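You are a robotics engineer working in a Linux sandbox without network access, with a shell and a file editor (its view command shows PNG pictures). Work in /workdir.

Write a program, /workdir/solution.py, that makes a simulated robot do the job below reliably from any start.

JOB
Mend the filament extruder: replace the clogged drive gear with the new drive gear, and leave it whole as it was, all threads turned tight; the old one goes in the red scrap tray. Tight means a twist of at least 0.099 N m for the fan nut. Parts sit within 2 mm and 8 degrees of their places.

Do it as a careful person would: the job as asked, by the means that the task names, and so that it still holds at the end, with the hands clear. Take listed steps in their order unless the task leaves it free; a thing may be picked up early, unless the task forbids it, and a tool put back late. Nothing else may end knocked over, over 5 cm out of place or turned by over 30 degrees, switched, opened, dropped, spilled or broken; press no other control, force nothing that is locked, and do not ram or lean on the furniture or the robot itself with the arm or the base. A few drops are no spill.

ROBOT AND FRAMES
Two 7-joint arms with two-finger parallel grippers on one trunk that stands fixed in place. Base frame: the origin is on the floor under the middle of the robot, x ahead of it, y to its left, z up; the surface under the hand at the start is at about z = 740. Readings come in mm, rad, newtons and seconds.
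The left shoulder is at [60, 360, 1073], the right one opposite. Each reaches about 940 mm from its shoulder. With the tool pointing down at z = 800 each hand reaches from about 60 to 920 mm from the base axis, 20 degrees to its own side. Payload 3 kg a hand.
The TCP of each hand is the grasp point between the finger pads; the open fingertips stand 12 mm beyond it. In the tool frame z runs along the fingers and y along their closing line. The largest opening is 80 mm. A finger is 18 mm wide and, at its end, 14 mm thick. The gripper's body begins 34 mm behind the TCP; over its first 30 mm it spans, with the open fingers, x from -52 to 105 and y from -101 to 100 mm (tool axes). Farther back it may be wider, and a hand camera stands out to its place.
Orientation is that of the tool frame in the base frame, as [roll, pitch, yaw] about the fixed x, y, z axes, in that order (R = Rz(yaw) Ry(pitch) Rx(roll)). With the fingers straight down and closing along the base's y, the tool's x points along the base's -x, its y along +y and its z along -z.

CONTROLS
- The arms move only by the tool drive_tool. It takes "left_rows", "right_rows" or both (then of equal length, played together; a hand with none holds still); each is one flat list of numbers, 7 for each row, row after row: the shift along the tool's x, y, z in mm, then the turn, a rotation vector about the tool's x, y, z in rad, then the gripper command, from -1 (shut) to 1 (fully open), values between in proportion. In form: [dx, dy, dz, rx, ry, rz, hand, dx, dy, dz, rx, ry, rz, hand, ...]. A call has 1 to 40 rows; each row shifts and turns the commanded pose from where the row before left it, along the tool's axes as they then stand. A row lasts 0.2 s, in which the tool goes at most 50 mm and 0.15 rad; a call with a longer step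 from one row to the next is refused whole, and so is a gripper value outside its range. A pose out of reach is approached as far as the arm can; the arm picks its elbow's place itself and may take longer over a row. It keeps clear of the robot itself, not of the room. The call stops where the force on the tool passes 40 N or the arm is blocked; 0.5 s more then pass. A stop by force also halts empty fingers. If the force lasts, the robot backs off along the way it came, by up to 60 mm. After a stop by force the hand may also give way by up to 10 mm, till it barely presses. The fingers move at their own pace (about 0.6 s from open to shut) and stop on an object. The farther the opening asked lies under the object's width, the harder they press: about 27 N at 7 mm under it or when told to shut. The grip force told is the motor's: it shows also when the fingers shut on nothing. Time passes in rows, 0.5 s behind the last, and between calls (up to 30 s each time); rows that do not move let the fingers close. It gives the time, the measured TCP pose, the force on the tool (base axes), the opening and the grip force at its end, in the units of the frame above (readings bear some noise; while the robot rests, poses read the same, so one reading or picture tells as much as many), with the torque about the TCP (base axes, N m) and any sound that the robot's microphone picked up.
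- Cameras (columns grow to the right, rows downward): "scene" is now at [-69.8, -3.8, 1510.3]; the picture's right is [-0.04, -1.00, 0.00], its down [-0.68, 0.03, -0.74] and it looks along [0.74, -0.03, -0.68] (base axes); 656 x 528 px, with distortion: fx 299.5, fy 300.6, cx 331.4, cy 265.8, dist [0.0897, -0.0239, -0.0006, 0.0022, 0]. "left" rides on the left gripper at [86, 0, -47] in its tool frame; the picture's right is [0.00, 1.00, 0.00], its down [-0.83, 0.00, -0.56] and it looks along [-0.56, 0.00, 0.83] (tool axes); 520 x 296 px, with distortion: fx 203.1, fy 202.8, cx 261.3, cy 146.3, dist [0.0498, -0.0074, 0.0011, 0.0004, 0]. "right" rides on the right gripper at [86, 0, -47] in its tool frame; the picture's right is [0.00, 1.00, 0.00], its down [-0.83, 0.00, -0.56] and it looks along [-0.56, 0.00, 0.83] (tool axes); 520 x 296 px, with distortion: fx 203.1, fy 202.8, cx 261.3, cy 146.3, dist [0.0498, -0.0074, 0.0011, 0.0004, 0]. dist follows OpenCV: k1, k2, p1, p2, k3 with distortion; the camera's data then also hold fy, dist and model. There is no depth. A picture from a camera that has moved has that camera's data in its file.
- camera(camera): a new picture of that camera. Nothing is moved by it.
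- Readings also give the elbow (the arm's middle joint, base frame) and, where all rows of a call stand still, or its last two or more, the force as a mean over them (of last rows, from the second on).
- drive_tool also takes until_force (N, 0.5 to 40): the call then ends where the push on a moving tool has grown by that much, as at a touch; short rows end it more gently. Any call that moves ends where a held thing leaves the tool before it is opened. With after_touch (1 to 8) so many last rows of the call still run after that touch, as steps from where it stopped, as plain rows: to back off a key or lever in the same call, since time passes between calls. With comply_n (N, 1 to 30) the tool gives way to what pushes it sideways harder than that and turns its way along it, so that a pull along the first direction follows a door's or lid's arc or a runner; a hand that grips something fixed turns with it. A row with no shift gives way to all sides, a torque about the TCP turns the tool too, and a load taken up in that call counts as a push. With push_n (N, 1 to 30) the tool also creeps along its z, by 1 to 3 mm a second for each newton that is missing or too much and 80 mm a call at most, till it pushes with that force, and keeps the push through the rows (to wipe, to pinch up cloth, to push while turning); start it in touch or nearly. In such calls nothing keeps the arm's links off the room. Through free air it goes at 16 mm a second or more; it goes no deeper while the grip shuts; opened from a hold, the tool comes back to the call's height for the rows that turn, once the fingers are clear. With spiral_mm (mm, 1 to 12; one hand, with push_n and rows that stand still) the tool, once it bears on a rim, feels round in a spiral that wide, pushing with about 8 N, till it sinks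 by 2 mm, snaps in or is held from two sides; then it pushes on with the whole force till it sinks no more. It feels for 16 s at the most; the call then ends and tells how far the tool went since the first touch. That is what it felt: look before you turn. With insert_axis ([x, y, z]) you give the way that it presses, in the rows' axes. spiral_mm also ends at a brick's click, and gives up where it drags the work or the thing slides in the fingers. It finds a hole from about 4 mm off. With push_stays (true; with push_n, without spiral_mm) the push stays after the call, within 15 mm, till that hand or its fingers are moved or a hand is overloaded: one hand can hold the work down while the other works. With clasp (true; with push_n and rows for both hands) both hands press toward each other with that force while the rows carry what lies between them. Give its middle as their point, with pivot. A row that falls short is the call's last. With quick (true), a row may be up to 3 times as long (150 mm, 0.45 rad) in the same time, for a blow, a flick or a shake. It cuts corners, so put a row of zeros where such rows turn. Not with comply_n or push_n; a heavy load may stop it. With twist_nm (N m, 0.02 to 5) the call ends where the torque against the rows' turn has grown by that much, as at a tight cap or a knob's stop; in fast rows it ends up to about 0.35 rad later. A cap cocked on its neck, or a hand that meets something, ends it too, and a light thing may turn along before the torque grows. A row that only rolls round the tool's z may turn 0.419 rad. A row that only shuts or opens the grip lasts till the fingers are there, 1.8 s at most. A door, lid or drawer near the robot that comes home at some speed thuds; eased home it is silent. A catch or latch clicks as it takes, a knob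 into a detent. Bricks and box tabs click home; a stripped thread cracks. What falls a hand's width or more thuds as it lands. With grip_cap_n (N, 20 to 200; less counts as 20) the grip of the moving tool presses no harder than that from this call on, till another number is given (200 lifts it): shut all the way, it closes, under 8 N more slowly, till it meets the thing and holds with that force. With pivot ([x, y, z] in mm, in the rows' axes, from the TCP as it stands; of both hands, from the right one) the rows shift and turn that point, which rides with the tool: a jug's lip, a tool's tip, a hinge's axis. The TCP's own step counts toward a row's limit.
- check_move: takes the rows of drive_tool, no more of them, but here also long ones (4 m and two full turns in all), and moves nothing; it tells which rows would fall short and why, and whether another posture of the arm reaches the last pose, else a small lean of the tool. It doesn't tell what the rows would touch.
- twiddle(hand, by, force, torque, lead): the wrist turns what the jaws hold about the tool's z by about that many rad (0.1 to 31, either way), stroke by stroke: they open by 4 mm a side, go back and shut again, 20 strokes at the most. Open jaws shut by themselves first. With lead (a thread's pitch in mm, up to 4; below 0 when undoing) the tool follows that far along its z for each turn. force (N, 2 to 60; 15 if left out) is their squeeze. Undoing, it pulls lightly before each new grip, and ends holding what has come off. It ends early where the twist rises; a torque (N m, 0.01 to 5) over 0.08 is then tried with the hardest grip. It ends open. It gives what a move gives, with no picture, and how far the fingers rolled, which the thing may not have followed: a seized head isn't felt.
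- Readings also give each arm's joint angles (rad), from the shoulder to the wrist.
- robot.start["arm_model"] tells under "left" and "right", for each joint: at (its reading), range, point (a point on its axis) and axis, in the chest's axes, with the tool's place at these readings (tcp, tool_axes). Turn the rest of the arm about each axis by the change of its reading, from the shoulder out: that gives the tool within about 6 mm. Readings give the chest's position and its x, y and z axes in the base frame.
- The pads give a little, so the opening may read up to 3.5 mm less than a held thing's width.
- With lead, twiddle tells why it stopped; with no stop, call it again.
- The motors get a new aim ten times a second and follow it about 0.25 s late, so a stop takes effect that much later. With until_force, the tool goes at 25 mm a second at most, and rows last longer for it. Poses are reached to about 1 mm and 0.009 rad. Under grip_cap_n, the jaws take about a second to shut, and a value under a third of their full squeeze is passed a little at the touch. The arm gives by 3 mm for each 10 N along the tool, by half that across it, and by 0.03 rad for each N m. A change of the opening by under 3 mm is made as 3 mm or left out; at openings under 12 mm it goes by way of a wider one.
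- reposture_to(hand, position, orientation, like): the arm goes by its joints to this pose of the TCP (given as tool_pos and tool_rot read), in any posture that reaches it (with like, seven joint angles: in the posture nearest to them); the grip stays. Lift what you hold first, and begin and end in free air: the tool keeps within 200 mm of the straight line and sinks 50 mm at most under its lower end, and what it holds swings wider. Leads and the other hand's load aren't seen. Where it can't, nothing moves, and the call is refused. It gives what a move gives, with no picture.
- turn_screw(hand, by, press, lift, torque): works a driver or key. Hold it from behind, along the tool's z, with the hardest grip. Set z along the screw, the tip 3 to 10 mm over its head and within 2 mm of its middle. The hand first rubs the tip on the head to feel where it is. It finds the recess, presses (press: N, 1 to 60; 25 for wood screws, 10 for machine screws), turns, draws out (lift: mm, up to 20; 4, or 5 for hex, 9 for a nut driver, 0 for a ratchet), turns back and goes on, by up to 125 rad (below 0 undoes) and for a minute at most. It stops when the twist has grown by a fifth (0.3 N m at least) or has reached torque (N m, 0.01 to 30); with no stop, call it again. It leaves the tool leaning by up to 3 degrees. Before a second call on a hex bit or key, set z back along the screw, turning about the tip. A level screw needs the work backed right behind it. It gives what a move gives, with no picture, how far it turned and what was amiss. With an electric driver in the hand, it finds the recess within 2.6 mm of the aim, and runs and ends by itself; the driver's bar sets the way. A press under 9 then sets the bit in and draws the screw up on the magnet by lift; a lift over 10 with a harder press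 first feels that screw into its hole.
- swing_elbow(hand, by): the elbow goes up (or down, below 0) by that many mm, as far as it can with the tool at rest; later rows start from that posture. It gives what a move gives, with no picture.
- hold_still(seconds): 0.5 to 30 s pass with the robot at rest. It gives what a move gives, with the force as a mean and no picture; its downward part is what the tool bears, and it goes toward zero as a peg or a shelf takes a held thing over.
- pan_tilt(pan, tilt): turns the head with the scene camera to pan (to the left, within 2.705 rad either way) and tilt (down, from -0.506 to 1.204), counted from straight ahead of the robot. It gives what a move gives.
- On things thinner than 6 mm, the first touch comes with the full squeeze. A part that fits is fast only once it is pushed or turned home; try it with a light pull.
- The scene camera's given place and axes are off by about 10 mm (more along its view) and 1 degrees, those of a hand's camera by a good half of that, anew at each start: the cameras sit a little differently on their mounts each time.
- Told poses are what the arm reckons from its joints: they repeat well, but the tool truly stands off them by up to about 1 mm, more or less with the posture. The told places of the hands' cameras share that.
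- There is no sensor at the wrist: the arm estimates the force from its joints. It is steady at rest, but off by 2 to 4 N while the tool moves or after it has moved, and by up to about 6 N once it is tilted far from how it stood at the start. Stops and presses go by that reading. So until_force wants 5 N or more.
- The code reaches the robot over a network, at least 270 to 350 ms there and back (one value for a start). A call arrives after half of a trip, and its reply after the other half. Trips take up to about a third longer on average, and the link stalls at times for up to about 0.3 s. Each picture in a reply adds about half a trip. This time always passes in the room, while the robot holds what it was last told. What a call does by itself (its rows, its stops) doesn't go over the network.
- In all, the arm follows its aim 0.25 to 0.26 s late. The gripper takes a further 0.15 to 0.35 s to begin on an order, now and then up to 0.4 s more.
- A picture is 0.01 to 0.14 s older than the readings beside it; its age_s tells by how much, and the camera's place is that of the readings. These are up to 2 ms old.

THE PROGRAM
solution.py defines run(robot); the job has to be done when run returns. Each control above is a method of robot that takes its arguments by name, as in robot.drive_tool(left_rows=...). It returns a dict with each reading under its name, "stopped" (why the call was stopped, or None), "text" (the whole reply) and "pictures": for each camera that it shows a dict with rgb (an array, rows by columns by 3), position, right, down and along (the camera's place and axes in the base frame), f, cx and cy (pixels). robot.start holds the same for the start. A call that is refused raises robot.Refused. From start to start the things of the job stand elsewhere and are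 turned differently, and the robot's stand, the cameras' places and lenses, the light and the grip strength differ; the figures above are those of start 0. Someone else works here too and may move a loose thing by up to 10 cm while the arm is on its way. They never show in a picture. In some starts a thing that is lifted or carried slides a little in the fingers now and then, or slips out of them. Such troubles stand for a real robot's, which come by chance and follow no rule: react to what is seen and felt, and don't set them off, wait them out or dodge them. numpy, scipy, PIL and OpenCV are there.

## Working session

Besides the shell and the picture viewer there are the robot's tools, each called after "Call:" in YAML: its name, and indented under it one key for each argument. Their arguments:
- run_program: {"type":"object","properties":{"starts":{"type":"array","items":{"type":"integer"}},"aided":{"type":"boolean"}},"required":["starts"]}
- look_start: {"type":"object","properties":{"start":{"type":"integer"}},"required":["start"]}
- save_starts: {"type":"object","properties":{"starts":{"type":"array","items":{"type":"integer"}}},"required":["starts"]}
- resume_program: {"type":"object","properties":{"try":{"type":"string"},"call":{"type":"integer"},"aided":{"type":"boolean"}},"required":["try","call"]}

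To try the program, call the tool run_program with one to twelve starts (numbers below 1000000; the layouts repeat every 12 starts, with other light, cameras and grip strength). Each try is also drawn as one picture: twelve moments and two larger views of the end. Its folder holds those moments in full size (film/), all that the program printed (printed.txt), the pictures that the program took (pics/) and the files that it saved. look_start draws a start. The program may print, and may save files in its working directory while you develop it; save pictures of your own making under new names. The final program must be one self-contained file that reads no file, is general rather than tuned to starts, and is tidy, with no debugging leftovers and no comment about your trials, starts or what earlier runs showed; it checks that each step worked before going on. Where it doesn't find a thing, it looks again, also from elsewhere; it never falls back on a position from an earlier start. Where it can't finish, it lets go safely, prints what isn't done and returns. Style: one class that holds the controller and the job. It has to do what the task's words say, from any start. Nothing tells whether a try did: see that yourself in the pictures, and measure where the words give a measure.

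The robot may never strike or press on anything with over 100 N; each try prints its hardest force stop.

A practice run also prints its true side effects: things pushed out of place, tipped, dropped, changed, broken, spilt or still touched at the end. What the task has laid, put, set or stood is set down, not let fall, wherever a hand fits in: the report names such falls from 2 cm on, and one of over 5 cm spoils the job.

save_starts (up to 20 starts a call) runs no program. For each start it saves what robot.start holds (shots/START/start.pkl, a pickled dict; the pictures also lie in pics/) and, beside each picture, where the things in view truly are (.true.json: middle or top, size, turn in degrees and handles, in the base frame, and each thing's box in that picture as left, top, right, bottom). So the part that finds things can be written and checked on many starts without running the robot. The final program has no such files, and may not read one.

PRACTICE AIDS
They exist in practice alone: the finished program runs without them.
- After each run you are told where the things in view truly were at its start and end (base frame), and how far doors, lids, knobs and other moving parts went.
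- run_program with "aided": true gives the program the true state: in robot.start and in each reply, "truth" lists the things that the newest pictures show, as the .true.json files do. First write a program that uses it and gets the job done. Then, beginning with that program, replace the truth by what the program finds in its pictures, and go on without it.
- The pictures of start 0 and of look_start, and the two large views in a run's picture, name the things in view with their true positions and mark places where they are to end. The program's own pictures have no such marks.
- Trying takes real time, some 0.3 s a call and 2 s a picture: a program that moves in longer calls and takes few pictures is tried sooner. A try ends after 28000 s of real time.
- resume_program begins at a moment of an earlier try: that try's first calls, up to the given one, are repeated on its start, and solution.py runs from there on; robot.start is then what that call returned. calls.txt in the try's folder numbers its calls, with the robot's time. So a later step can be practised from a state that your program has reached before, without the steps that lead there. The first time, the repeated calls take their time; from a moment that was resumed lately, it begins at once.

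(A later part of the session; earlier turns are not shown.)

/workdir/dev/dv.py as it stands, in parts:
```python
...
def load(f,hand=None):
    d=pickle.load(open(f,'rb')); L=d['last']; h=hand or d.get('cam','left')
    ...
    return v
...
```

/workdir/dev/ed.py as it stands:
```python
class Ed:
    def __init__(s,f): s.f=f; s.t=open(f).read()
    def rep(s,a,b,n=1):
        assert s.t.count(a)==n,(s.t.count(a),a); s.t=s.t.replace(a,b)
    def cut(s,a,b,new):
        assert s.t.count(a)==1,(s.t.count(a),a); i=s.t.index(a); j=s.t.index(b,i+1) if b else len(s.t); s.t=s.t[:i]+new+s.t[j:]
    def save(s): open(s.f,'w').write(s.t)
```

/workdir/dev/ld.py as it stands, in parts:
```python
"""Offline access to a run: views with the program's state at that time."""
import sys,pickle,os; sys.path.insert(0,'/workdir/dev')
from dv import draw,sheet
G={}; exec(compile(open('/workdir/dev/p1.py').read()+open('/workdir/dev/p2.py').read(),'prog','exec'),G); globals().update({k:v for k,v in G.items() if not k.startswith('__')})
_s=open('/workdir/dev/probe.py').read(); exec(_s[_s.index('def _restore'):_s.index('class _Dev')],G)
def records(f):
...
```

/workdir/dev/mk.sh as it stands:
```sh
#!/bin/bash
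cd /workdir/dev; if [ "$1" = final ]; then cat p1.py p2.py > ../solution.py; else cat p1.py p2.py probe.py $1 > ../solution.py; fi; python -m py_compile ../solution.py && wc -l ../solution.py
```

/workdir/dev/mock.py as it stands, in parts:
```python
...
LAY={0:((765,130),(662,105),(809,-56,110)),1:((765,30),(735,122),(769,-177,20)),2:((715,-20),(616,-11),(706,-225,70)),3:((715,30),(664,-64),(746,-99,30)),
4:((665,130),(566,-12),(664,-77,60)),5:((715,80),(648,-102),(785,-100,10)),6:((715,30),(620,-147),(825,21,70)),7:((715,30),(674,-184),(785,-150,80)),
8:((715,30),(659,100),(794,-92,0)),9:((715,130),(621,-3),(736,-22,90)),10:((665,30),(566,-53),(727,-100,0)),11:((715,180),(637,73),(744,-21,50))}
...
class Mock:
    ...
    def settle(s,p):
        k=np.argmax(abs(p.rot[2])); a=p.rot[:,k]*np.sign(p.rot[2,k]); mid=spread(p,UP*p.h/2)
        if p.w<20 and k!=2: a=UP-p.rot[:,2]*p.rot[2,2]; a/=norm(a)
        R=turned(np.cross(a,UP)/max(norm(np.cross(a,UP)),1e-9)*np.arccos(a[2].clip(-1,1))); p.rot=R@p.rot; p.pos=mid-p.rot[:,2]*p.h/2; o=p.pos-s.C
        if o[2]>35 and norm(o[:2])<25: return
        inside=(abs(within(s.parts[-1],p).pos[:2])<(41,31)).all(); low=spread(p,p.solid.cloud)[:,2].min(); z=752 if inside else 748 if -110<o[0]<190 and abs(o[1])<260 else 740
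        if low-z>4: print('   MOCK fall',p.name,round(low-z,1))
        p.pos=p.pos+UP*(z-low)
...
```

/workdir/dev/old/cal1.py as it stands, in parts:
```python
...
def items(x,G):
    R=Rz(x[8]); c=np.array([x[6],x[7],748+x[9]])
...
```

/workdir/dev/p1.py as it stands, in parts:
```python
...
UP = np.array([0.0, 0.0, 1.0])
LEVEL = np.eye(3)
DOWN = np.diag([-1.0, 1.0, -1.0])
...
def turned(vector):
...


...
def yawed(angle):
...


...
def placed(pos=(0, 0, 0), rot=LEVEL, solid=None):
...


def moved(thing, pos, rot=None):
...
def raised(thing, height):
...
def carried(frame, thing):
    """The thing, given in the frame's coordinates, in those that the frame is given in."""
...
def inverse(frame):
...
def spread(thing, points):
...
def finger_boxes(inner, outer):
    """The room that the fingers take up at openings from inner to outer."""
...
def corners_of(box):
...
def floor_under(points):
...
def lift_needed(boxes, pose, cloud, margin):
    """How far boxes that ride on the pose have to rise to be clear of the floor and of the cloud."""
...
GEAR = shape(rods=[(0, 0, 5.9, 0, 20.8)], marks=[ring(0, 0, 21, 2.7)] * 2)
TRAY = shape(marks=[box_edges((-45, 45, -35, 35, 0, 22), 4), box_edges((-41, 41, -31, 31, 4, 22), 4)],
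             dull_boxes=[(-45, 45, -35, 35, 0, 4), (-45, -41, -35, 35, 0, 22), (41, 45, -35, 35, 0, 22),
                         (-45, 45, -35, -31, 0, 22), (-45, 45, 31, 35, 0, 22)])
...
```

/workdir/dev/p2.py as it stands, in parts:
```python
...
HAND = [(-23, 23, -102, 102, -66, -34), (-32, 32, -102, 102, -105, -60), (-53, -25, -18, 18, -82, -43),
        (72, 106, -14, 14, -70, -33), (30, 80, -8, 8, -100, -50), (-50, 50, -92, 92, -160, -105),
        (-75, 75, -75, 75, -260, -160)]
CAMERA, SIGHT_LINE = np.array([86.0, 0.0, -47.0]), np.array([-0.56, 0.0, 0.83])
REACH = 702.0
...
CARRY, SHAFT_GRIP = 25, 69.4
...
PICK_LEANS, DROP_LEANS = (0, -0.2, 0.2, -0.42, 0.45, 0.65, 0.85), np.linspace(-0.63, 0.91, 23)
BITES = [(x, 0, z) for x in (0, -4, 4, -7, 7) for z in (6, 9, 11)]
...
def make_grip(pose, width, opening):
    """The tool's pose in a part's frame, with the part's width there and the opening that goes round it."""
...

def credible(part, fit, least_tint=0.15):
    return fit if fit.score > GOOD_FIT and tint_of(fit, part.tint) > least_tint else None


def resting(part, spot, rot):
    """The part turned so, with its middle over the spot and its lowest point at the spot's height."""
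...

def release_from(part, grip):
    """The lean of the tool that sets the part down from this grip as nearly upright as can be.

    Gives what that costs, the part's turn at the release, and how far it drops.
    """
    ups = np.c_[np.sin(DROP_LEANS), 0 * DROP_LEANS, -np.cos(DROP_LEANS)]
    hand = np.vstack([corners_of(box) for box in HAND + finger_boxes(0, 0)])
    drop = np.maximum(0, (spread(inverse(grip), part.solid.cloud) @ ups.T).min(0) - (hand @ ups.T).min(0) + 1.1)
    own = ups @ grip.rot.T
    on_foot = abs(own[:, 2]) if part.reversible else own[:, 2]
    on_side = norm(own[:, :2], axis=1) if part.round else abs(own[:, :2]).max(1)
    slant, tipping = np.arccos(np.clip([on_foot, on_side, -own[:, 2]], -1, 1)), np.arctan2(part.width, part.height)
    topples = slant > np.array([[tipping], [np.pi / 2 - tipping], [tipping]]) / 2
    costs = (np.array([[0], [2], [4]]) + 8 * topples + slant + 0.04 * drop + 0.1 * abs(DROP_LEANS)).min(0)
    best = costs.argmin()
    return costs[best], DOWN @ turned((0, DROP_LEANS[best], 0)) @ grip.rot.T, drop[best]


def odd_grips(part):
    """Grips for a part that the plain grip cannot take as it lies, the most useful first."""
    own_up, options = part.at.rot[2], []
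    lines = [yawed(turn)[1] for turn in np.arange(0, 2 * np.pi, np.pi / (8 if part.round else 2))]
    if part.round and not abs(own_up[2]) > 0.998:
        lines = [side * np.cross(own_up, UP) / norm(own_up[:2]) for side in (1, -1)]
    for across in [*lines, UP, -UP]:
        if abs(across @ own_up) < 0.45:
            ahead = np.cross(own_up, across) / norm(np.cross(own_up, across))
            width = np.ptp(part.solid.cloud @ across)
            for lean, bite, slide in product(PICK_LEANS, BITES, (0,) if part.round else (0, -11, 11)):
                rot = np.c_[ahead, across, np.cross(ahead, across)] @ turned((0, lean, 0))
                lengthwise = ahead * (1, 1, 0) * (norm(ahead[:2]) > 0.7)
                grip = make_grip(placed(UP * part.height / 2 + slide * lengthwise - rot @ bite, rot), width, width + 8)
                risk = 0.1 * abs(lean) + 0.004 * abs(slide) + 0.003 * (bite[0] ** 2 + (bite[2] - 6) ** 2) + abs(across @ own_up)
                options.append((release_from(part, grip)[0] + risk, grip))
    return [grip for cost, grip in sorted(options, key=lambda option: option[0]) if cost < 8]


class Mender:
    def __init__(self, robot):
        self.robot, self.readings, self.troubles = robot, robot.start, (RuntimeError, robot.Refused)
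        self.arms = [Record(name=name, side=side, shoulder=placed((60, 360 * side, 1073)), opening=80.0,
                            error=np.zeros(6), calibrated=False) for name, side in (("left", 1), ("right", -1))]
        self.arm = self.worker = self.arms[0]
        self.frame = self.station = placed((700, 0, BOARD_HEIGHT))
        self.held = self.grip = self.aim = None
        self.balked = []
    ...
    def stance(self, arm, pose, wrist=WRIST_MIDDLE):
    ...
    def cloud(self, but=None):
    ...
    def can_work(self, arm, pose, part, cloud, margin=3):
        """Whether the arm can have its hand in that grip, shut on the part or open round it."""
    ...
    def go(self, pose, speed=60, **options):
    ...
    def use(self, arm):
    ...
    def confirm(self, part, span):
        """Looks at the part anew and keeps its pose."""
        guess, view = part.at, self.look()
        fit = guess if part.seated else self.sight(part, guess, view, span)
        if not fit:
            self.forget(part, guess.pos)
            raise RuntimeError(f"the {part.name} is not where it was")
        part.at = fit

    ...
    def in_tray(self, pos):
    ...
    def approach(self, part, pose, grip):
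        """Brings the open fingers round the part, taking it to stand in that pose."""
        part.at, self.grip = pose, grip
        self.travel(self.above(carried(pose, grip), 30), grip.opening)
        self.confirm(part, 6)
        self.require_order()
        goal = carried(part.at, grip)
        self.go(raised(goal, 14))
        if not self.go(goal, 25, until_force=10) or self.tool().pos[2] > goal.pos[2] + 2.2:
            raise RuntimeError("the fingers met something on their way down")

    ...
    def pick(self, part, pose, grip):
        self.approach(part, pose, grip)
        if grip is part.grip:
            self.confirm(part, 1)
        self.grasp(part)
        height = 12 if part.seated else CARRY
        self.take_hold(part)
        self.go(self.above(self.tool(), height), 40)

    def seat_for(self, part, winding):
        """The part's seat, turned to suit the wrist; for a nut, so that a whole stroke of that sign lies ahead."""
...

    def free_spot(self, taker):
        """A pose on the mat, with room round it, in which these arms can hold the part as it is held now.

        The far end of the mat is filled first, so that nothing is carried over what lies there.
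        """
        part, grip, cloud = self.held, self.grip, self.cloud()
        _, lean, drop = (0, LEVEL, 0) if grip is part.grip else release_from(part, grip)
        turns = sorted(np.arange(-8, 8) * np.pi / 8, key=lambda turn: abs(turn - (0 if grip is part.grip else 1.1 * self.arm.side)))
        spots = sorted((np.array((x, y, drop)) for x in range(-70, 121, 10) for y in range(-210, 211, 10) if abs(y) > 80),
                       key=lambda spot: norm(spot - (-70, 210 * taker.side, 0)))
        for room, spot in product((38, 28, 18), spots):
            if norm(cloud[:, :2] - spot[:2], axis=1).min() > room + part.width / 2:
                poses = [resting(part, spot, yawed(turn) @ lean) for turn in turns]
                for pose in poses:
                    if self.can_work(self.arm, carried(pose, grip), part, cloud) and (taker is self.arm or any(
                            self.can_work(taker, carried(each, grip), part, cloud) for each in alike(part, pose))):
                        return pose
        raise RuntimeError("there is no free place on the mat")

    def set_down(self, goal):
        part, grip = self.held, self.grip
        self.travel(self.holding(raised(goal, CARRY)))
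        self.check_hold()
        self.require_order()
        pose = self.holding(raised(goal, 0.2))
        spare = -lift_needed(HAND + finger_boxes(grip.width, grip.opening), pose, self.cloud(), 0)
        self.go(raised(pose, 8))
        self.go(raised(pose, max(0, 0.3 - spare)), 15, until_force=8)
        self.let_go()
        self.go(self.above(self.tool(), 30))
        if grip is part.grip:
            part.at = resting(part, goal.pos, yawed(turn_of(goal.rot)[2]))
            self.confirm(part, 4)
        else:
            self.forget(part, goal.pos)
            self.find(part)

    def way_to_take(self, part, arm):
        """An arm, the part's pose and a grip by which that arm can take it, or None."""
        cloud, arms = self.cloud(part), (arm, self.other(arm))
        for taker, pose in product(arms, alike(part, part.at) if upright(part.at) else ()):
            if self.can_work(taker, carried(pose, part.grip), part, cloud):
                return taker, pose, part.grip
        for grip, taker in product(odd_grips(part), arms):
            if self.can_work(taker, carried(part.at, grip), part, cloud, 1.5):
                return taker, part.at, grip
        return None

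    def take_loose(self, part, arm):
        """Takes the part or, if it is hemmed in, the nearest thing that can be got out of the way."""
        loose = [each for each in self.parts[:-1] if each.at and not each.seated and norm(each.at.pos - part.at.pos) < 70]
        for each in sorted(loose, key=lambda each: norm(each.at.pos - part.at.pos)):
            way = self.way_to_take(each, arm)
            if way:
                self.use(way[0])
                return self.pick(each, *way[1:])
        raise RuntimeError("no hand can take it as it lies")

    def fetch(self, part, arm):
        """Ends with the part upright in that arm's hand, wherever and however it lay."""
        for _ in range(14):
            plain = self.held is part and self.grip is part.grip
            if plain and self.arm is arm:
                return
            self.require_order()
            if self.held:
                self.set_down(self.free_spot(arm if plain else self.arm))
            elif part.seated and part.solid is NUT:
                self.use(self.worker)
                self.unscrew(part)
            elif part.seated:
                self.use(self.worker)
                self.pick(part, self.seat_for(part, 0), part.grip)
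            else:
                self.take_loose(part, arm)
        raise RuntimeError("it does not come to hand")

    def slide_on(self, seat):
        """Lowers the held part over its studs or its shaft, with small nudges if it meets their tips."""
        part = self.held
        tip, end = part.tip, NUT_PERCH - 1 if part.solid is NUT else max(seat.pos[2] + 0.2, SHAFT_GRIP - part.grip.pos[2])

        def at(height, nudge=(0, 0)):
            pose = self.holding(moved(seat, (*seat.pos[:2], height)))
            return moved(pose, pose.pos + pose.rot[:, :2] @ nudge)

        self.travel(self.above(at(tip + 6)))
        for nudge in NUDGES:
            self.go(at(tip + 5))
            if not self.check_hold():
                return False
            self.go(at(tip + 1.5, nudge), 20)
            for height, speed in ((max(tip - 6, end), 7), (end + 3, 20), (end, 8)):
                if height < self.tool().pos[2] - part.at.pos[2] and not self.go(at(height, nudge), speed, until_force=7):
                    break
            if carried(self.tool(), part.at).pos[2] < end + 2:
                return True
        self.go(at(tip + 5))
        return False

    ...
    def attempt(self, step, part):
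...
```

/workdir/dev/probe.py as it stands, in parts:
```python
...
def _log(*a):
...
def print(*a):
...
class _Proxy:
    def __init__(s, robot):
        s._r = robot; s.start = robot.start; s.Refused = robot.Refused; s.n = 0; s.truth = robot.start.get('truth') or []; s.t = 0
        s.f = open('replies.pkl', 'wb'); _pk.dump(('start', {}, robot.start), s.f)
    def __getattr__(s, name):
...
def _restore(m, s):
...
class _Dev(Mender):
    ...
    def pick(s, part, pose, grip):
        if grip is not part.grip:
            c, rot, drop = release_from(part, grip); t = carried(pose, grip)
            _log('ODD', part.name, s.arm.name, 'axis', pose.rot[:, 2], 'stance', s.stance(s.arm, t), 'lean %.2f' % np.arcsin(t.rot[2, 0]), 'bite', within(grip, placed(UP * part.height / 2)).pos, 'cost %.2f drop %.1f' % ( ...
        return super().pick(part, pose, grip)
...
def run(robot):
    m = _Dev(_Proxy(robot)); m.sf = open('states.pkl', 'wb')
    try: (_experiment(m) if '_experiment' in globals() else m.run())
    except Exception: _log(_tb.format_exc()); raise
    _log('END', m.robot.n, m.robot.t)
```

```bash
cd /tmp/mock3; grep -E "STEP|PRINT|ODD|EXAM|recog|other|sight" log.txt | cut -c1-200 | head -60
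```

```text
STEP find scrap tray call 11 t 20.0 cpu 4
    EXAMINE scrap tray [  30.75 -130.94    0.  ] call 17 cpu 2
    recog scrap tray pos [  31.07 -129.03    0.01] axis [ 0. -0.  1.] yaw 0.52 score 0.57 n 467 tint 1.00 TRUE d [-0.1 -0.1  0.1] yaw None tilt 0 z None
      other scrap tray pos [  44.78 -132.74    0.01] axis [-0.  0.  1.] yaw 2.09 score 0.27 n 452 tint 0.95 TRUE d [-13.8   3.5   0.1] yaw None tilt 0 z None
STEP find new gear call 17 t 33.2 cpu 6
    EXAMINE new gear [-50.09 -94.57   0.  ] call 23 cpu 5
    recog new gear pos [-51.   -94.02  -0.01] axis [-0.  0.  1.] yaw 0.00 score 0.72 n 158 tint 1.00 TRUE d [-0.1  0.   0.2] yaw None tilt 0 z None
      other new gear pos [-51.03 -94.01  20.84] axis [ 0.  0. -1.] yaw 2.50 score 0.71 n 110 tint 1.00 TRUE d [-0.1 -0.   0.1] yaw None tilt 0 z None
      other new gear pos [-51.  -94.   20.8] axis [ 0. -0. -1.] yaw 0.00 score 0.71 n 110 tint 1.00 TRUE d [-0.1  0.   0.2] yaw None tilt 0 z None
STEP take_off fan nut call 23 t 43.0 cpu 11
    sight fan nut pos [-70.02 209.89  -0.  ] axis [-0.  0.  1.] yaw -0.00 score 0.72 n 80 tint 1.00 TRUE d [-0.1  0.2  0.4] yaw None tilt 0 z None
STEP take_off fan nut call 81 t 151.6 cpu 12
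    sight fan nut pos [-49.91 159.97  -0.  ] axis [0. 0. 1.] yaw 0.00 score 0.71 n 80 tint 1.00 TRUE d [-0.   0.1  0.4] yaw None tilt 0 z None
STEP take_off fan guard call 139 t 256.6 cpu 13
    sight fan guard pos [  0.05 209.75   0.06] axis [0. 0. 1.] yaw -0.00 score 0.70 n 343 tint 1.00 TRUE d [0.  0.1 0.1] yaw None tilt 0 z None
STEP take_off fan call 153 t 274.8 cpu 13
    sight fan pos [ 10.05 129.72   0.03] axis [0. 0. 1.] yaw 0.00 score 0.53 n 279 tint 1.00 TRUE d [0.  0.2 0.1] yaw None tilt 0 z None
STEP take_off spacer call 167 t 292.8 cpu 14
    sight spacer pos [-70.02 109.85  -0.01] axis [0. 0. 1.] yaw 0.00 score 0.70 n 60 tint 1.00 TRUE d [0.  0.1 0.1] yaw None tilt 0 z None
STEP take_off spacer call 181 t 310.2 cpu 15
    sight spacer pos [ -70.06 -170.08   -0.  ] axis [0. 0. 1.] yaw -0.00 score 0.71 n 60 tint 1.00 TRUE d [-0.   0.1  0. ] yaw None tilt 0 z None
STEP take_off heat sink call 195 t 329.2 cpu 16
PRINT heat sink: there is no free place on the mat
STEP take_off heat sink call 207 t 348.0 cpu 18
PRINT heat sink: there is no free place on the mat
STEP take_off heat sink call 212 t 357.0 cpu 18
PRINT heat sink: there is no free place on the mat
STEP take_off heat sink call 217 t 366.0 cpu 19
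PRINT heat sink: there is no free place on the mat
STEP take_off heat sink call 222 t 375.0 cpu 20
PRINT heat sink: there is no free place on the mat
STEP take_off heat sink call 227 t 384.0 cpu 21
PRINT heat sink: there is no free place on the mat
STEP take_off heat sink call 232 t 393.0 cpu 22
PRINT heat sink: there is no free place on the mat
STEP take_off heat sink call 237 t 402.0 cpu 23
PRINT heat sink: there is no free place on the mat
PRINT Giving up: the heat sink keeps failing. Not done: take off heat sink, scrap clogged gear, put on new gear, put on heat sink, put on spacer, put on spacer, put on fan, put on fan guard, put on fa
During handling of the above exception, another exception occurred:
```

```bash
cd /workdir/dev; cat > /tmp/e3.py <<'E'
import sys; sys.path.insert(0,'/workdir/dev')
from ed import Ed
e=Ed('p2.py')
e.cut('        spots = sorted((np.array((x, y, drop))','            if norm(cloud[:, :2] - spot','''        spots = [np.array((x, y * taker.side, drop)) for y in range(220, -221, -10) for x in range(-80, 121, 10) if abs(y) > 80]
        for room, spot in product((28, 20, 12), spots):
''')
e.rep('''            elif part.seated:
                self.use(self.worker)
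                self.pick(part, self.seat_for(part, 0), part.grip)''','''            elif threaded(part):
                self.use(self.worker)
                self.pick(part, moved(self.seat_for(part, 0), part.at.pos), part.grip)''')
e.rep('''def credible(''','''def threaded(part):
    """Whether the part is on its studs or its shaft, right down or not."""
    return bool(part.seat) and np.array_equal(part.at.pos[:2], part.seat.pos[:2])


def credible(''')
e.rep('fit = guess if part.seated else','fit = guess if threaded(part) else')
e.rep('''        self.go(raised(goal, 14))
''','''        goal = raised(goal, max(0, SHAFT_GRIP - part.seat.pos[2] - grip.pos[2]) if threaded(part) else 0)
        self.go(raised(goal, 14))
''')
e.rep('height = 12 if part.seated else CARRY','height = 12 if threaded(part) else CARRY')
e.rep('SHAFT_GRIP - part.grip.pos[2])','SHAFT_GRIP - part.at.pos[2])')
e.rep('if each.at and not each.seated and norm','if each.at and not threaded(each) and norm')
e.save()
e=Ed('mock.py'); e.rep("if o[2]>35 and norm(o[:2])<25: return","if o[2]>35 and norm(o[:2])<25:\n            if p.solid is GEAR and o[2]<50: p.pos[2]=788\n            return"); e.save()
E
python /tmp/e3.py; cat > plan.py <<'E'
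import sys,time; sys.path.insert(0,'/workdir/dev')
from ld import *
from mock import LAY
def setup(l):
    c,g,t=LAY[l]; m=Mender(Record(start={},Refused=KeyError)); m.frame=m.station=placed((*c,748))
    m.new_gear.at=placed((g[0]-c[0],g[1]-c[1],0),solid=GEAR); m.tray.at=placed((t[0]-c[0],t[1]-c[1],0),yawed(np.radians(t[2])),TRAY); return m
def hold(m,p,grip): m.held,m.grip,p.at,p.seated=p,grip,placed(inverse(grip).pos,inverse(grip).rot,p.solid),False
def park(m):
    for p in m.stack:
        hold(m,p,p.grip); p.at=m.free_spot(m.arm); m.held=None
if __name__=='__main__':
  for l in range(12):
    m=setup(l); park(m); print(l,[tuple(p.at.pos[:2].round().astype(int).tolist()) for p in m.stack]); out=[]
    for p in m.rebuild:
        p.at=resting(p,np.array((0,95.,0)) if p is not m.new_gear else p.at.pos,yawed(1.0)@turned((np.pi/2 if p.round else np.pi,0,0)))
        w=m.way_to_take(p,m.arm)
        if not w: out.append(p.name[:6]+' NOPICK')
        else:
            m.arm=w[0]; hold(m,p,w[2]); c,_,d=release_from(p,w[2])
            try: s=m.free_spot(m.arm); st=m.stance(m.arm,carried(s,w[2])); out.append('%s %s c%.2f d%.0f (%d,%d) y%.1f'%(p.name[:6],m.arm.name[0],c,d,*s.pos[:2],st[3]))
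            except RuntimeError: out.append(p.name[:6]+' NOSPOT')
        m.held=None; m.arm=m.arms[0]; p.at=p.seat; p.seated=True
    print('    ',' | '.join(out))
E
time python plan.py
```

```text
0 [(-80, 220), (-30, 220), (30, 220), (-80, 160), (-20, 170), (20, 160), (-20, 110)]
     new ge l c2.00 d0 (59,126) y1.2 | heat s l c4.00 d0 (-20,110) y1.2 | spacer l c2.00 d0 (24,158) y1.2 | spacer l c2.00 d0 (-15,168) y1.2 | fan l c4.00 d0 (-80,160) y1.2 | fan gu l c4.00 d0 (30,220) y1.2 | fan nu l c2.00 d0 (-24,217) y1.2 | fan nu l c2.00 d0 (-74,217) y1.2
1 [(-80, 220), (-30, 220), (30, 220), (-80, 160), (-20, 170), (20, 160), (30, 100)]
     new ge l c2.00 d0 (-10,126) y1.2 | heat s l c4.00 d0 (-20,110) y1.2 | spacer l c2.00 d0 (24,158) y1.2 | spacer l c2.00 d0 (-15,168) y1.2 | fan l c4.00 d0 (-80,160) y1.2 | fan gu l c4.00 d0 (30,220) y1.2 | fan nu l c2.00 d0 (-24,217) y1.2 | fan nu l c2.00 d0 (-74,217) y1.2
2 [(-80, 220), (-30, 220), (30, 220), (-80, 160), (-20, 170), (20, 160), (-20, 110)]
     new ge l c2.00 d0 (46,120) y1.2 | heat s l c2.18 d1 (-25,112) y-0.4 | spacer r c0.44 d2 (59,-218) y2.0 | spacer r c0.44 d2 (59,-218) y2.0 | fan l c2.19 d1 (-81,155) y1.2 | fan gu l c4.00 d0 (30,220) y1.2 | fan nu l c2.00 d0 (-24,217) y1.2 | fan nu l c2.00 d0 (-74,217) y1.2
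3 [(-80, 220), (-30, 220), (30, 220), (-80, 160), (-20, 170), (20, 160), (-20, 110)]
     new ge NOPICK | heat s l c2.18 d1 (-25,112) y-0.4 | spacer l c2.00 d0 (24,158) y1.2 | spacer l c2.00 d0 (-15,168) y1.2 | fan l c2.19 d1 (-81,155) y1.2 | fan gu l c4.00 d0 (30,220) y1.2 | fan nu l c2.00 d0 (-24,217) y1.2 | fan nu l c2.00 d0 (-74,217) y1.2
4 [(-80, 220), (-30, 220), (30, 220), (-80, 160), (-20, 170), (20, 160), (-20, 110)]
     new ge l c2.00 d0 (46,120) y1.2 | heat s l c2.18 d1 (-25,112) y-0.4 | spacer l c2.00 d0 (24,158) y1.2 | spacer l c2.00 d0 (-15,168) y1.2 | fan l c2.19 d1 (-81,155) y1.2 | fan gu l c4.00 d0 (30,220) y1.2 | fan nu l c2.00 d0 (-24,217) y1.2 | fan nu l c2.00 d0 (-74,217) y1.2
5 [(-80, 220), (-30, 220), (30, 220), (-80, 160), (-20, 170), (20, 160), (-20, 110)]
     new ge r c0.33 d0 (-77,-220) y-0.4 | heat s l c2.18 d1 (-25,112) y-0.4 | spacer l c2.00 d0 (24,158) y1.2 | spacer l c2.00 d0 (-15,168) y1.2 | fan l c2.19 d1 (-81,155) y1.2 | fan gu l c4.00 d0 (30,220) y1.2 | fan nu l c2.00 d0 (-24,217) y1.2 | fan nu l c2.00 d0 (-74,217) y1.2
6 [(-80, 220), (-30, 220), (30, 220), (-80, 160), (-20, 170), (20, 160), (-20, 110)]
     new ge r c0.33 d0 (-79,-222) y-1.2 | heat s l c2.18 d1 (-25,112) y-0.4 | spacer l c2.00 d0 (24,158) y1.2 | spacer l c2.00 d0 (-15,168) y1.2 | fan l c2.19 d1 (-81,155) y1.2 | fan gu l c4.00 d0 (30,220) y1.2 | fan nu l c2.00 d0 (-24,217) y1.2 | fan nu l c2.00 d0 (-74,217) y1.2
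7 [(-80, 220), (-30, 220), (30, 220), (-80, 160), (-20, 170), (20, 160), (-20, 110)]
     new ge r c0.33 d0 (-79,-222) y-1.2 | heat s l c2.18 d1 (-25,112) y-0.4 | spacer l c2.00 d0 (24,158) y1.2 | spacer l c2.00 d0 (-15,168) y1.2 | fan l c2.19 d1 (-81,155) y1.2 | fan gu l c4.00 d0 (30,220) y1.2 | fan nu l c2.00 d0 (-24,217) y1.2 | fan nu l c2.00 d0 (-74,217) y1.2
8 [(-80, 220), (-30, 220), (30, 220), (-80, 160), (-20, 170), (20, 160), (-10, 110)]
     new ge l c2.00 d0 (59,126) y1.2 | heat s l c2.18 d1 (-25,112) y-0.4 | spacer l c2.00 d0 (24,158) y1.2 | spacer l c2.00 d0 (-15,168) y1.2 | fan l c2.19 d1 (-81,155) y1.2 | fan gu l c4.00 d0 (30,220) y1.2 | fan nu l c2.00 d0 (-24,217) y1.2 | fan nu l c2.00 d0 (-74,217) y1.2
9 [(-80, 220), (-30, 220), (30, 220), (-80, 160), (-20, 170), (20, 160), (-20, 110)]
     new ge l c2.00 d0 (46,120) y1.2 | heat s l c2.18 d1 (-25,112) y-0.4 | spacer l c2.00 d0 (24,158) y1.2 | spacer l c2.00 d0 (-15,168) y1.2 | fan l c2.19 d1 (-81,155) y1.2 | fan gu l c4.00 d0 (30,220) y1.2 | fan nu l c2.00 d0 (-24,217) y1.2 | fan nu l c2.00 d0 (-74,217) y1.2
10 [(-80, 220), (-30, 220), (30, 220), (-80, 160), (-20, 170), (20, 160), (-20, 110)]
     new ge r c2.00 d0 (-70,-216) y-1.2 | heat s l c2.18 d1 (-25,112) y-0.4 | spacer r c0.44 d2 (-79,-221) y-1.2 | spacer r c0.44 d2 (-79,-221) y-1.2 | fan l c2.19 d1 (-81,155) y1.2 | fan gu l c4.00 d0 (30,220) y1.2 | fan nu l c2.00 d0 (-24,217) y1.2 | fan nu l c2.00 d0 (-74,217) y1.2
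11 [(-80, 220), (-30, 220), (30, 220), (-80, 160), (-20, 170), (20, 160), (-20, 110)]
     new ge l c2.00 d0 (40,133) y1.2 | heat s l c2.18 d1 (-25,112) y-0.4 | spacer l c2.00 d0 (24,158) y1.2 | spacer l c2.00 d0 (-15,168) y1.2 | fan l c2.19 d1 (-81,155) y1.2 | fan gu l c4.00 d0 (30,220) y1.2 | fan nu l c2.00 d0 (-24,217) y1.2 | fan nu l c2.00 d0 (-74,217) y1.2
real	0m20.889s
user	0m21.026s
sys	0m0.048s
```

```bash
cd /workdir/dev; cat > /tmp/e4.py <<'E'
import sys; sys.path.insert(0,'/workdir/dev')
from ed import Ed
e=Ed('p2.py')
e.cut('def release_from(','class Mender:','''def release_from(part, grip):
    """The best way to set the part down from this grip: upright if a lean of the tool allows, else on its side.

    Gives what that costs, the part's turn in the fingers (rot) and once it has settled (rest), and how far it drops.
    """
    ups = np.c_[np.sin(DROP_LEANS), 0 * DROP_LEANS, -np.cos(DROP_LEANS)]
    drops = np.maximum(0, (spread(inverse(grip), part.solid.cloud) @ ups.T).min(0) - (HAND_CORNERS @ ups.T).min(0) + 1.1)
    own = ups @ grip.rot.T
    sides = own * (1, 1, 0) * (part.round | (abs(own) == abs(own[:, :2]).max(1)[:, None])) + (1e-9, 0, 0)
    feet = np.array([0 * own + UP, sides / norm(sides, axis=1)[:, None], 0 * own - UP])
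    slants, tipping = np.arccos((feet * own).sum(2).clip(-1, 1)), np.arctan2(part.width, part.height)
    topples = slants > np.array([[tipping], [np.pi / 2 - tipping], [tipping]]) / 2
    costs = np.array([[0], [2], [0 if part.reversible else 4]]) + 8 * topples + slants + 0.04 * drops + 0.1 * abs(DROP_LEANS)
    foot, lean = np.unravel_index(costs.argmin(), costs.shape)
    rot = DOWN @ turned((0, DROP_LEANS[lean], 0)) @ grip.rot.T
    settling = np.cross(rot @ feet[foot, lean], UP) / np.sinc(slants[foot, lean] / np.pi)
    return Record(cost=costs.min(), rot=rot, rest=turned(settling) @ rot, drop=drops[lean])


def odd_grips(part, rot):
    """Grips for the part turned so, other than the plain one; those that best help to stand it up come first."""
    own_up, grips = rot[2], []
    lines = [yawed(turn)[1] for turn in part.turns] if part.round else [LEVEL[0], LEVEL[1], -LEVEL[0], -LEVEL[1]]
    if part.round and abs(own_up[2]) < 0.998:
        lines = [side * np.cross(own_up, UP) / norm(own_up[:2]) for side in (1, -1)]
    for across in [*lines, UP, -UP]:
        if abs(across @ own_up) < 0.45:
            ahead = np.cross(own_up, across) / norm(np.cross(own_up, across))
            width = np.ptp(part.solid.cloud @ across)
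            for lean, bite, slide in product(PICK_LEANS, BITES, (0,) if part.round else (0, -11, 11)):
                axes = np.c_[ahead, across, np.cross(ahead, across)] @ turned((0, lean, 0))
                middle = UP * part.height / 2 + slide * ahead * (1, 1, 0)
                grip = make_grip(placed(middle - axes @ bite, axes), width, width + 8)
                risk = 0.1 * abs(lean) + 0.004 * abs(slide) + 0.003 * (bite[0] ** 2 + (bite[2] - 6) ** 2) + abs(across @ own_up)
                if lift_needed(HAND + finger_boxes(0, 0), carried(resting(part, np.zeros(3), rot), grip), np.zeros((0, 3)), 1.5) <= 0:
                    grip.cost = release_from(part, grip).cost + risk
                    grips.append(grip)
    return sorted((grip for grip in grips if grip.cost < 8), key=lambda grip: grip.cost)


''')
e.rep('''CAMERA, SIGHT_LINE''','''HAND_CORNERS = np.vstack([corners_of(box) for box in HAND + finger_boxes(0, 0)])
CAMERA, SIGHT_LINE''')
e.rep('''                if lift_needed(HAND + finger_boxes(0, 0), carried(resting(part, np.zeros(3), rot), grip), np.zeros((0, 3)), 1.5) <= 0:''',
'''                if (spread(grip, HAND_CORNERS) @ own_up).min() > (part.solid.cloud @ own_up).min() + 0.5:''')
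e.cut('    def free_spot(','    def set_down(','''    def free_spot(self, taker):
        """A pose on the mat, with room round it, in which to let the held part go so that the taker can go on with it.

        The far end of the mat is filled first, so that nothing is carried over what lies there.
        """
        part, grip, cloud = self.held, self.grip, self.cloud()
        release = Record(rot=LEVEL, rest=LEVEL, drop=0) if grip is part.grip else release_from(part, grip)
        if abs(release.rest[2, 2]) > 0.998 and (part.reversible or release.rest[2, 2] > 0):
            rest, grips = LEVEL if part.round else release.rest, [carried(placed(rot=yawed(turn)), part.grip) for turn in part.turns]
        else:
            rest, grips = release.rest, odd_grips(part, release.rest)
            grips = [each for each in grips if each.cost < grips[0].cost + 0.5][:12]
        turns = sorted(np.arange(-8, 8) * np.pi / 8, key=lambda turn: abs(turn - (0 if grip is part.grip else 1.1 * self.arm.side)))
        spots = [np.array((x, y * taker.side, 0.0)) for y in range(220, -221, -10) for x in range(-80, 121, 10) if abs(y) > 80]
        for room, spot in product((28, 20, 12), spots):
            for turn in turns if norm(cloud[:, :2] - spot[:2], axis=1).min() > room + part.width / 2 else ():
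                pose = resting(part, spot + UP * release.drop, yawed(turn) @ release.rot)
                if self.can_work(self.arm, carried(pose, grip), part, cloud) and any(
                        self.can_work(taker, carried(resting(part, spot, yawed(turn) @ rest), each), part, cloud, 1.5) for each in grips):
                    return pose
        raise RuntimeError("there is no free place on the mat")

''')
e.rep('product(odd_grips(part), arms)','product(odd_grips(part, part.at.rot), arms)')
e.save()
e=Ed('probe.py'); e.rep("c, rot, drop = release_from(part, grip);","R = release_from(part, grip); c, rot, drop = R.cost, R.rot, R.drop;"); e.save()
E
python /tmp/e4.py; cat > plan2.py <<'E'
from plan import *
def rescue(m,p):
    out=[]
    for k in range(6):
        w=m.way_to_take(p,m.worker)
        if not w: return out+['NOPICK']
        if w[2] is p.grip: return out+['ok'+w[0].name[0]]
        m.arm=w[0]; hold(m,p,w[2]); R=release_from(p,w[2])
        try: s=m.free_spot(m.arm)
        except RuntimeError: m.held=None; return out+['NOSPOT']
        m.held=None; mid=spread(s,UP*p.height/2); rot=s.rot@R.rot.T@R.rest
        if p.reversible and rot[2,2]<-.9: rot=LEVEL
        p.at=resting(p,mid*(1,1,0),rot); out.append('%s%.1f'%(m.arm.name[0],R.cost))
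    return out+['LOOP']
if __name__=='__main__':
  rng=np.random.default_rng(int(sys.argv[1])); T=time.time()
  while time.time()-T<float(sys.argv[2]):
    l=rng.integers(12); m=setup(l); home=m.new_gear.at; park(m); m.old_gear.at=None; m.old_gear.seated=False
    for p in m.rebuild:
        frm=p.at.pos.copy(); cloud=m.cloud(p)
        while True:
            spot=frm*rng.uniform(0.25,1)+np.r_[rng.normal(size=2)*22,0]; spot[2]=floor_under(spot)
            tip=rng.choice([np.pi/2,np.pi/2,np.pi,0]) if p.round and p.solid is not GEAR else np.pi/2 if p.round else rng.choice([0,0,np.pi])
            if p.reversible and tip==np.pi: tip=0
            p.at=resting(p,spot,yawed(rng.uniform(0,6.3))@turned((tip,0,0))); pts=spread(p.at,p.solid.cloud)
            if norm(cloud[:,None,:2]-pts[None,::3,:2],axis=2).min()>2 and not m.in_tray(spot) and norm(spot[:2])>30: break
        t=time.time(); r=rescue(m,p); print(l,p.name,spot[:2].round().astype(int).tolist(),'tip %.1f'%tip,p.at.rot[:2,2].round(1) if r[0]=='NOPICK' else '',r,'%.0fs'%(time.time()-t),flush=True)
        m.arm=m.worker; p.at=p.seat; p.seated=True
E
(OMP_NUM_THREADS=1 python plan2.py 1 300 > /tmp/mc1.txt) & OMP_NUM_THREADS=1 python plan2.py 2 300 > /tmp/mc2.txt; wait; cat /tmp/mc[12].txt | wc -l; cat /tmp/mc[12].txt | grep -o "'\(ok.\|NO[A-Z]*\|LOOP\)'" | sort | uniq -c; grep -h "NO\|LOOP" /tmp/mc[12].txt | head -50; head -16 /tmp/mc1.txt
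```

```text
1584
     55 'LOOP'
     70 'NOPICK'
      4 'NOSPOT'
   1431 'okl'
     24 'okr'
8 new gear [-30, 44] tip 1.6 [-0.8 -0.6] ['NOPICK'] 1s
8 fan guard [15, 106] tip 3.1  ['l4.0', 'l4.0', 'l4.0', 'l4.0', 'l4.0', 'l4.0', 'LOOP'] 1s
0 fan guard [-15, 100] tip 3.1  ['l4.0', 'l4.0', 'l4.0', 'l4.0', 'l4.0', 'l4.0', 'LOOP'] 1s
7 fan guard [78, 124] tip 3.1 [-0.  0.] ['NOPICK'] 0s
0 spacer [-19, 51] tip 1.6 [-0.7 -0.8] ['NOPICK'] 0s
11 spacer [12, 45] tip 1.6 [-0.8  0.6] ['NOPICK'] 0s
8 fan guard [15, 94] tip 3.1  ['l4.0', 'l4.0', 'l4.0', 'l4.0', 'l4.0', 'l4.0', 'LOOP'] 1s
1 new gear [-25, 45] tip 1.6 [ 0.7 -0.7] ['NOPICK'] 0s
1 heat sink [-1, 66] tip 3.1  ['l4.0', 'NOSPOT'] 7s
1 fan guard [60, 197] tip 3.1  ['l4.0', 'l4.0', 'l4.0', 'l4.0', 'l4.0', 'l4.0', 'LOOP'] 1s
11 fan guard [39, 197] tip 3.1  ['l4.0', 'l4.0', 'l4.0', 'l4.0', 'l4.0', 'l4.0', 'LOOP'] 1s
6 fan guard [-10, 189] tip 3.1  ['l4.0', 'l4.0', 'l4.0', 'l4.0', 'l4.0', 'l4.0', 'LOOP'] 1s
5 fan guard [3, 118] tip 3.1  ['l4.0', 'l4.0', 'l4.0', 'l4.0', 'l4.0', 'l4.0', 'LOOP'] 1s
4 fan guard [3, 100] tip 3.1  ['l4.0', 'l4.0', 'l4.0', 'l4.0', 'l4.0', 'l4.0', 'LOOP'] 1s
1 new gear [-2, 110] tip 1.6 [-0.9 -0.3] ['NOPICK'] 0s
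5 fan guard [39, 162] tip 3.1  ['l4.0', 'l4.0', 'l4.0', 'l4.0', 'l4.0', 'l4.0', 'LOOP'] 1s
10 fan guard [37, 53] tip 3.1  ['l4.0', 'l4.0', 'l4.0', 'l4.0', 'l4.0', 'l4.0', 'LOOP'] 1s
8 new gear [-61, 31] tip 1.6 [0. 1.] ['NOPICK'] 1s
8 fan guard [42, 165] tip 3.1  ['l4.0', 'l4.0', 'l4.0', 'l4.0', 'l4.0', 'l4.0', 'LOOP'] 1s
10 fan guard [10, 164] tip 3.1  ['l4.0', 'l4.0', 'l4.0', 'l4.0', 'l4.0', 'l4.0', 'LOOP'] 1s
3 new gear [15, -54] tip 1.6 [-0.9 -0.5] ['NOPICK'] 1s
7 fan guard [48, 216] tip 3.1  ['l4.0', 'l4.0', 'l4.0', 'l4.0', 'l4.0', 'l4.0', 'LOOP'] 1s
7 new gear [14, -165] tip 1.6 [-0.7 -0.7] ['NOPICK'] 0s
7 spacer [-8, 42] tip 1.6 [0.4 0.9] ['NOPICK'] 1s
11 fan [-116, 148] tip 0.0 [0. 0.] ['NOPICK'] 1s
11 fan guard [16, 203] tip 3.1  ['l4.0', 'l4.0', 'l4.0', 'l4.0', 'l4.0', 'l4.0', 'LOOP'] 1s
6 fan guard [30, 203] tip 3.1  ['l4.0', 'l4.0', 'l4.0', 'l4.0', 'l4.0', 'l4.0', 'LOOP'] 1s
2 spacer [83, 84] tip 0.0 [0. 0.] ['NOPICK'] 1s
4 spacer [-28, 39] tip 0.0 [0. 0.] ['NOPICK'] 2s
4 spacer [-37, 38] tip 1.6 [ 0.5 -0.9] ['NOPICK'] 1s
4 fan guard [13, 95] tip 3.1  ['l4.0', 'l4.0', 'l4.0', 'l4.0', 'l4.0', 'l4.0', 'LOOP'] 1s
9 fan guard [50, 257] tip 3.1  ['l4.0', 'l4.0', 'l4.0', 'l4.0', 'l4.0', 'l4.0', 'LOOP'] 1s
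9 spacer [2, 50] tip 1.6 [-0.6 -0.8] ['NOPICK'] 0s
10 spacer [-3, 47] tip 0.0 [0. 0.] ['NOPICK'] 2s
8 new gear [-55, 28] tip 1.6 [-0.4 -0.9] ['NOPICK'] 1s
8 spacer [-20, 40] tip 0.0 [0. 0.] ['NOPICK'] 2s
10 new gear [-54, -28] tip 1.6 [-1. -0.] ['NOPICK'] 1s
4 spacer [-4, 56] tip 1.6 [-1.  -0.2] ['NOPICK'] 0s
4 fan nut [-7, 41] tip 1.6 [ 0.3 -0.9] ['NOPICK'] 1s
9 fan guard [-46, 87] tip 3.1  ['l4.0', 'l4.0', 'l4.0', 'l4.0', 'l4.0', 'l4.0', 'LOOP'] 1s
6 new gear [-129, -161] tip 1.6 [ 0.8 -0.7] ['NOPICK'] 1s
4 fan guard [18, 223] tip 3.1  ['l4.0', 'l4.0', 'l4.0', 'l4.0', 'l4.0', 'l4.0', 'LOOP'] 1s
4 fan guard [-7, 125] tip 3.1  ['l4.0', 'l4.0', 'l4.0', 'l4.0', 'l4.0', 'l4.0', 'LOOP'] 1s
0 new gear [-67, -27] tip 1.6 [0.9 0.3] ['NOPICK'] 1s
0 spacer [23, 35] tip 0.0 [0. 0.] ['NOPICK'] 1s
1 heat sink [60, 64] tip 0.0 [0. 0.] ['NOPICK'] 0s
1 fan guard [29, 99] tip 3.1  ['l4.0', 'l4.0', 'l4.0', 'l4.0', 'l4.0', 'l4.0', 'LOOP'] 1s
4 new gear [-112, -109] tip 1.6 [0.7 0.7] ['NOPICK'] 1s
9 new gear [-45, -30] tip 1.6 [-1.   0.2] ['NOPICK'] 1s
2 fan guard [-17, 87] tip 3.1  ['l4.0', 'l4.0', 'l4.0', 'l4.0', 'l4.0', 'l4.0', 'LOOP'] 1s
5 new gear [-57, -204] tip 1.6  ['l2.0', 'l0.4', 'okl'] 0s
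5 heat sink [-23, 75] tip 0.0  ['l0.0', 'okl'] 0s
5 spacer [6, 55] tip 0.0  ['l0.0', 'okl'] 1s
5 spacer [4, 82] tip 1.6  ['l0.5', 'okl'] 0s
5 fan [-38, 65] tip 0.0  ['l0.0', 'okl'] 0s
5 fan guard [-30, 175] tip 0.0  ['okl'] 0s
5 fan nut [-9, 105] tip 1.6  ['l0.3', 'okl'] 0s
5 fan nut [-22, 197] tip 1.6  ['l0.7', 'okl'] 0s
8 new gear [-30, 44] tip 1.6 [-0.8 -0.6] ['NOPICK'] 1s
8 heat sink [-9, 56] tip 0.0  ['l0.0', 'okl'] 0s
8 spacer [13, 90] tip 0.0  ['okl'] 0s
8 spacer [-35, 159] tip 0.0  ['okl'] 0s
8 fan [-48, 70] tip 3.1  ['l2.2', 'l0.3', 'okl'] 1s
8 fan guard [15, 106] tip 3.1  ['l4.0', 'l4.0', 'l4.0', 'l4.0', 'l4.0', 'l4.0', 'LOOP'] 1s
8 fan nut [-22, 183] tip 3.1  ['l2.4', 'l0.3', 'okl'] 0s
8 fan nut [-72, 241] tip 3.1  ['l2.4', 'l0.3', 'okl'] 0s
```

```bash
cd /workdir/dev; grep STEP ../runs/015_start20/log.txt | cut -c1-80 | sed -n 8,13p; ls ../runs/015_start20 | head -30; cat > x1.py <<'E'

def _fake(m, part):
    mid = spread(part.at, UP * part.height / 2); floor = mid * (1, 1, 0)
    rot = part.at.rot @ turned((np.pi, 0, 0)) if abs(part.at.rot[2, 2]) > 0.9 else yawed(np.pi) @ part.at.rot
    part.at = resting(part, floor, rot); _log('FAKE', part.name, rot[:, 2])
    m.take_loose(part, m.worker); m.set_down(m.free_spot(m.arm))
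def _right(m, part):
    m.fetch(part, m.worker); m.set_down(m.free_spot(m.worker))
def _experiment(m):
    _restore(m, _pk.load(open('/workdir/runs/015_start20/state_%d.pkl' % _CALL, 'rb')))
    nut, guard, fan, gear = m.stack[0], m.stack[2], m.stack[3], m.new_gear
    for job in ((_fake, nut), (_fake, nut), (_right, nut), (_fake, gear), (_fake, gear), (_fake, fan), (_fake, fan), (_right, fan)):
        _log('JOB', job[0].__name__, job[1].name)
        if not job[1].at: m.attempt(m.find, job[1])
        def step(part): job[0](m, part)
        if job[1].at: m.attempt(step, job[1])
E
```

```text
STEP take_off spacer call 180 t 338.1 cpu 9
STEP take_off heat sink call 193 t 358.9 cpu 10
STEP scrap clogged gear call 206 t 380.6 cpu 11
STEP put_on new gear call 239 t 439.8 cpu 14
STEP put_on heat sink call 257 t 474.4 cpu 15
STEP put_on spacer call 274 t 503.0 cpu 16
calls.txt
film
film.png
log.txt
pics
printed.txt
replies.pkl
solution.py
state_11.pkl
state_141.pkl
state_15.pkl
state_154.pkl
state_167.pkl
state_180.pkl
state_19.pkl
state_193.pkl
state_206.pkl
state_239.pkl
state_257.pkl
state_274.pkl
state_291.pkl
state_308.pkl
state_325.pkl
state_342.pkl
state_404.pkl
state_84.pkl
states.pkl
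```

```bash
cd /workdir/dev; cat > st.py <<'E'
import sys
print("\n_STATE = _pk.loads(%r)" % open(sys.argv[1],'rb').read())
E
sed -i "s#_pk.load(open('/workdir/runs/015_start20/state_%d.pkl' % _CALL, 'rb'))#_STATE#" x1.py; python st.py ../runs/015_start20/state_239.pkl > /tmp/st.py; ./mk.sh "/tmp/st.py x1.py"
```

```text
1318 ../solution.py
```

Call:
resume_program:
  try: "015_start20"
  call: 239
  aided: true

```text
start 20: the program crashed; ended at 452 s after 2 calls; force stops 0; side effects: none; picture: runs/016_start20/film.png
truly, at the start (base frame, mm): new drive gear middle [659.0, 100.0, 758.0], turned -73.0 degrees; heat sink middle [715.0, 30.0, 816.0], turned -90.0 degrees; nylon spacer middle [730.0, 14.0, 827.0], turned -90.0 degrees; nylon spacer middle [699.0, 45.0, 827.0], turned -90.0 degrees; cooling fan middle [715.0, 30.0, 837.0], turned -90.0 degrees; fan guard middle [715.0, 30.0, 844.0], turned -90.0 degrees; fan nut middle [730.0, 14.0, 853.0], turned -90.0 degrees; fan nut middle [699.0, 45.0, 853.0], turned -90.0 degrees; red scrap tray top [794.0, -92.0, 752.0], turned 70.0 degrees; extruder motor middle [690.0, 19.0, 801.0], turned -90.0 degrees
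truly, at the end (base frame, mm): new drive gear middle [658.0, 99.0, 758.0], turned -73.0 degrees; heat sink middle [634.0, 250.0, 753.0], turned -90.0 degrees; nylon spacer middle [634.0, 178.0, 753.0], turned -90.0 degrees; cooling fan middle [693.0, 200.0, 753.0], turned -90.0 degrees; fan guard middle [754.0, 149.0, 750.0], turned -90.0 degrees; fan nut middle [664.0, 149.0, 754.0], turned -146.0 degrees; fan nut middle [705.0, 119.0, 754.0], turned 103.0 degrees; clogged drive gear middle [793.0, -92.0, 762.0], turned -65.0 degrees; red scrap tray top [793.0, -93.0, 752.0], turned 70.0 degrees; extruder motor middle [689.0, 18.0, 801.0], turned -90.0 degrees; teal kit board middle [754.0, 29.0, 762.0], turned -90.0 degrees; scrap tray middle [793.0, -93.0, 759.0], turned 70.0 degrees; band t-shirt middle [1026.0, 150.0, 775.0], its own corners (two of the hem, then the upper outer ends) [[945.0, 154.0, 742.0], [1021.0, 173.0, 741.0], [1042.0, 51.0, 741.0], [965.0, 223.0, 743.0]], the middle of its top edge [1118.0, 97.0, 742.0], 17% lying open; red patch lead middle [851.0, 477.0, 742.0]; blue patch lead middle [944.0, 477.0, 742.0]; extruder leaflet middle [1019.0, -193.0, 873.0], turned -90.0 degrees
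Traceback (most recent call last):
  File "solution.py", line 1298, in run
    try: (_experiment(m) if '_experiment' in globals() else m.run())
          ~~~~~~~~~~~^^^
  File "solution.py", line 1318, in _experiment
    if job[1].at: m.attempt(step, job[1])
                  ~~~~~~~~~^^^^^^^^^^^^^^
  File "solution.py", line 1294, in attempt
    return super().attempt(step, part)
           ~~~~~~~~~~~~~~~^^^^^^^^^^^^
  File "solution.py", line 1163, in attempt
    step(part)
    ~~~~^^^^^^
  File "solution.py", line 1317, in step
    def step(part): job[0](m, part)
                    ~~~~~~^^^^^^^^^
  File "solution.py", line 1308, in _fake
    m.take_loose(part, m.worker); m.set_down(m.free_spot(m.arm))
    ~~~~~~~~~~~~^^^^^^^^^^^^^^^^
  File "solution.py", line 1039, in take_loose
    return self.pick(each, *way[1:])
           ~~~~~~~~~^^^^^^^^^^^^^^^^
  File "solution.py", line 1285, in pick
    return super().pick(part, pose, grip)
           ~~~~~~~~~~~~^^^^^^^^^^^^^^^^^^
  File "solution.py", line 923, in pick
    self.approach(part, pose, grip)
    ~~~~~~~~~~~~~^^^^^^^^^^^^^^^^^^
  File "solution.py", line 899, in approach
    self.confirm(part, 6)
    ~~~~~~~~~~~~^^^^^^^^^
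  File "solution.py", line 836, in confirm
    guess, view = part.at, self.look()
                           ~~~~~~~~~^^
  File "solution.py", line 1260, in look
    _last['fits'] = []; v = super().look(); f = _last['fits'][0]; s.view = v
                            ~~~~~~~~~~~~^^
  File "solution.py", line 727, in look
    view, self.frame = corrected(self.snap(), self.arm.error), self.station
                                 ~~~~~~~~~^^
  File "solution.py", line 1258, in snap
    return super().snap()
           ~~~~~~~~~~~~^^
  File "solution.py", line 716, in snap
    pose = carried(told_tool(self.readings, arm), within(told_tool(start, arm), make_view(start["pictures"][arm.name])))
                                                                                          ~~~~~~~~~~~~~~~~~^^^^^^^^^^
KeyError: 'left'
```

```bash
cd /workdir/dev; cat > st.py <<'E'
import sys,pickle,os
d=os.path.dirname(sys.argv[1]); s=pickle.load(open(d+'/replies.pkl','rb'))[2]
s={k:v for k,v in s.items() if 'tool' in k or k=='pictures'}
for p in s['pictures'].values(): p['rgb']=p['rgb'][:8,:8].copy()
print("\n_STATE = _pk.loads(%r)\n_START = _pk.loads(%r)" % (open(sys.argv[1],'rb').read(),pickle.dumps(s)))
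E
python - <<'E'
from ed import Ed
e=Ed('probe.py'); e.rep("s._r = robot; s.start = robot.start;","s._r = robot; s.start = globals().get('_START') or robot.start;"); e.rep("('start', {}, robot.start)","('start', {}, {**robot.start, **s.start})")
e.rep("m.sf = open('states.pkl', 'wb')","m.sf = open('states.pkl', 'wb'); m.readings = robot.start"); e.save()
E
python st.py ../runs/015_start20/state_239.pkl > /tmp/st.py; ./mk.sh "/tmp/st.py x1.py"
```

```text
1319 ../solution.py
```

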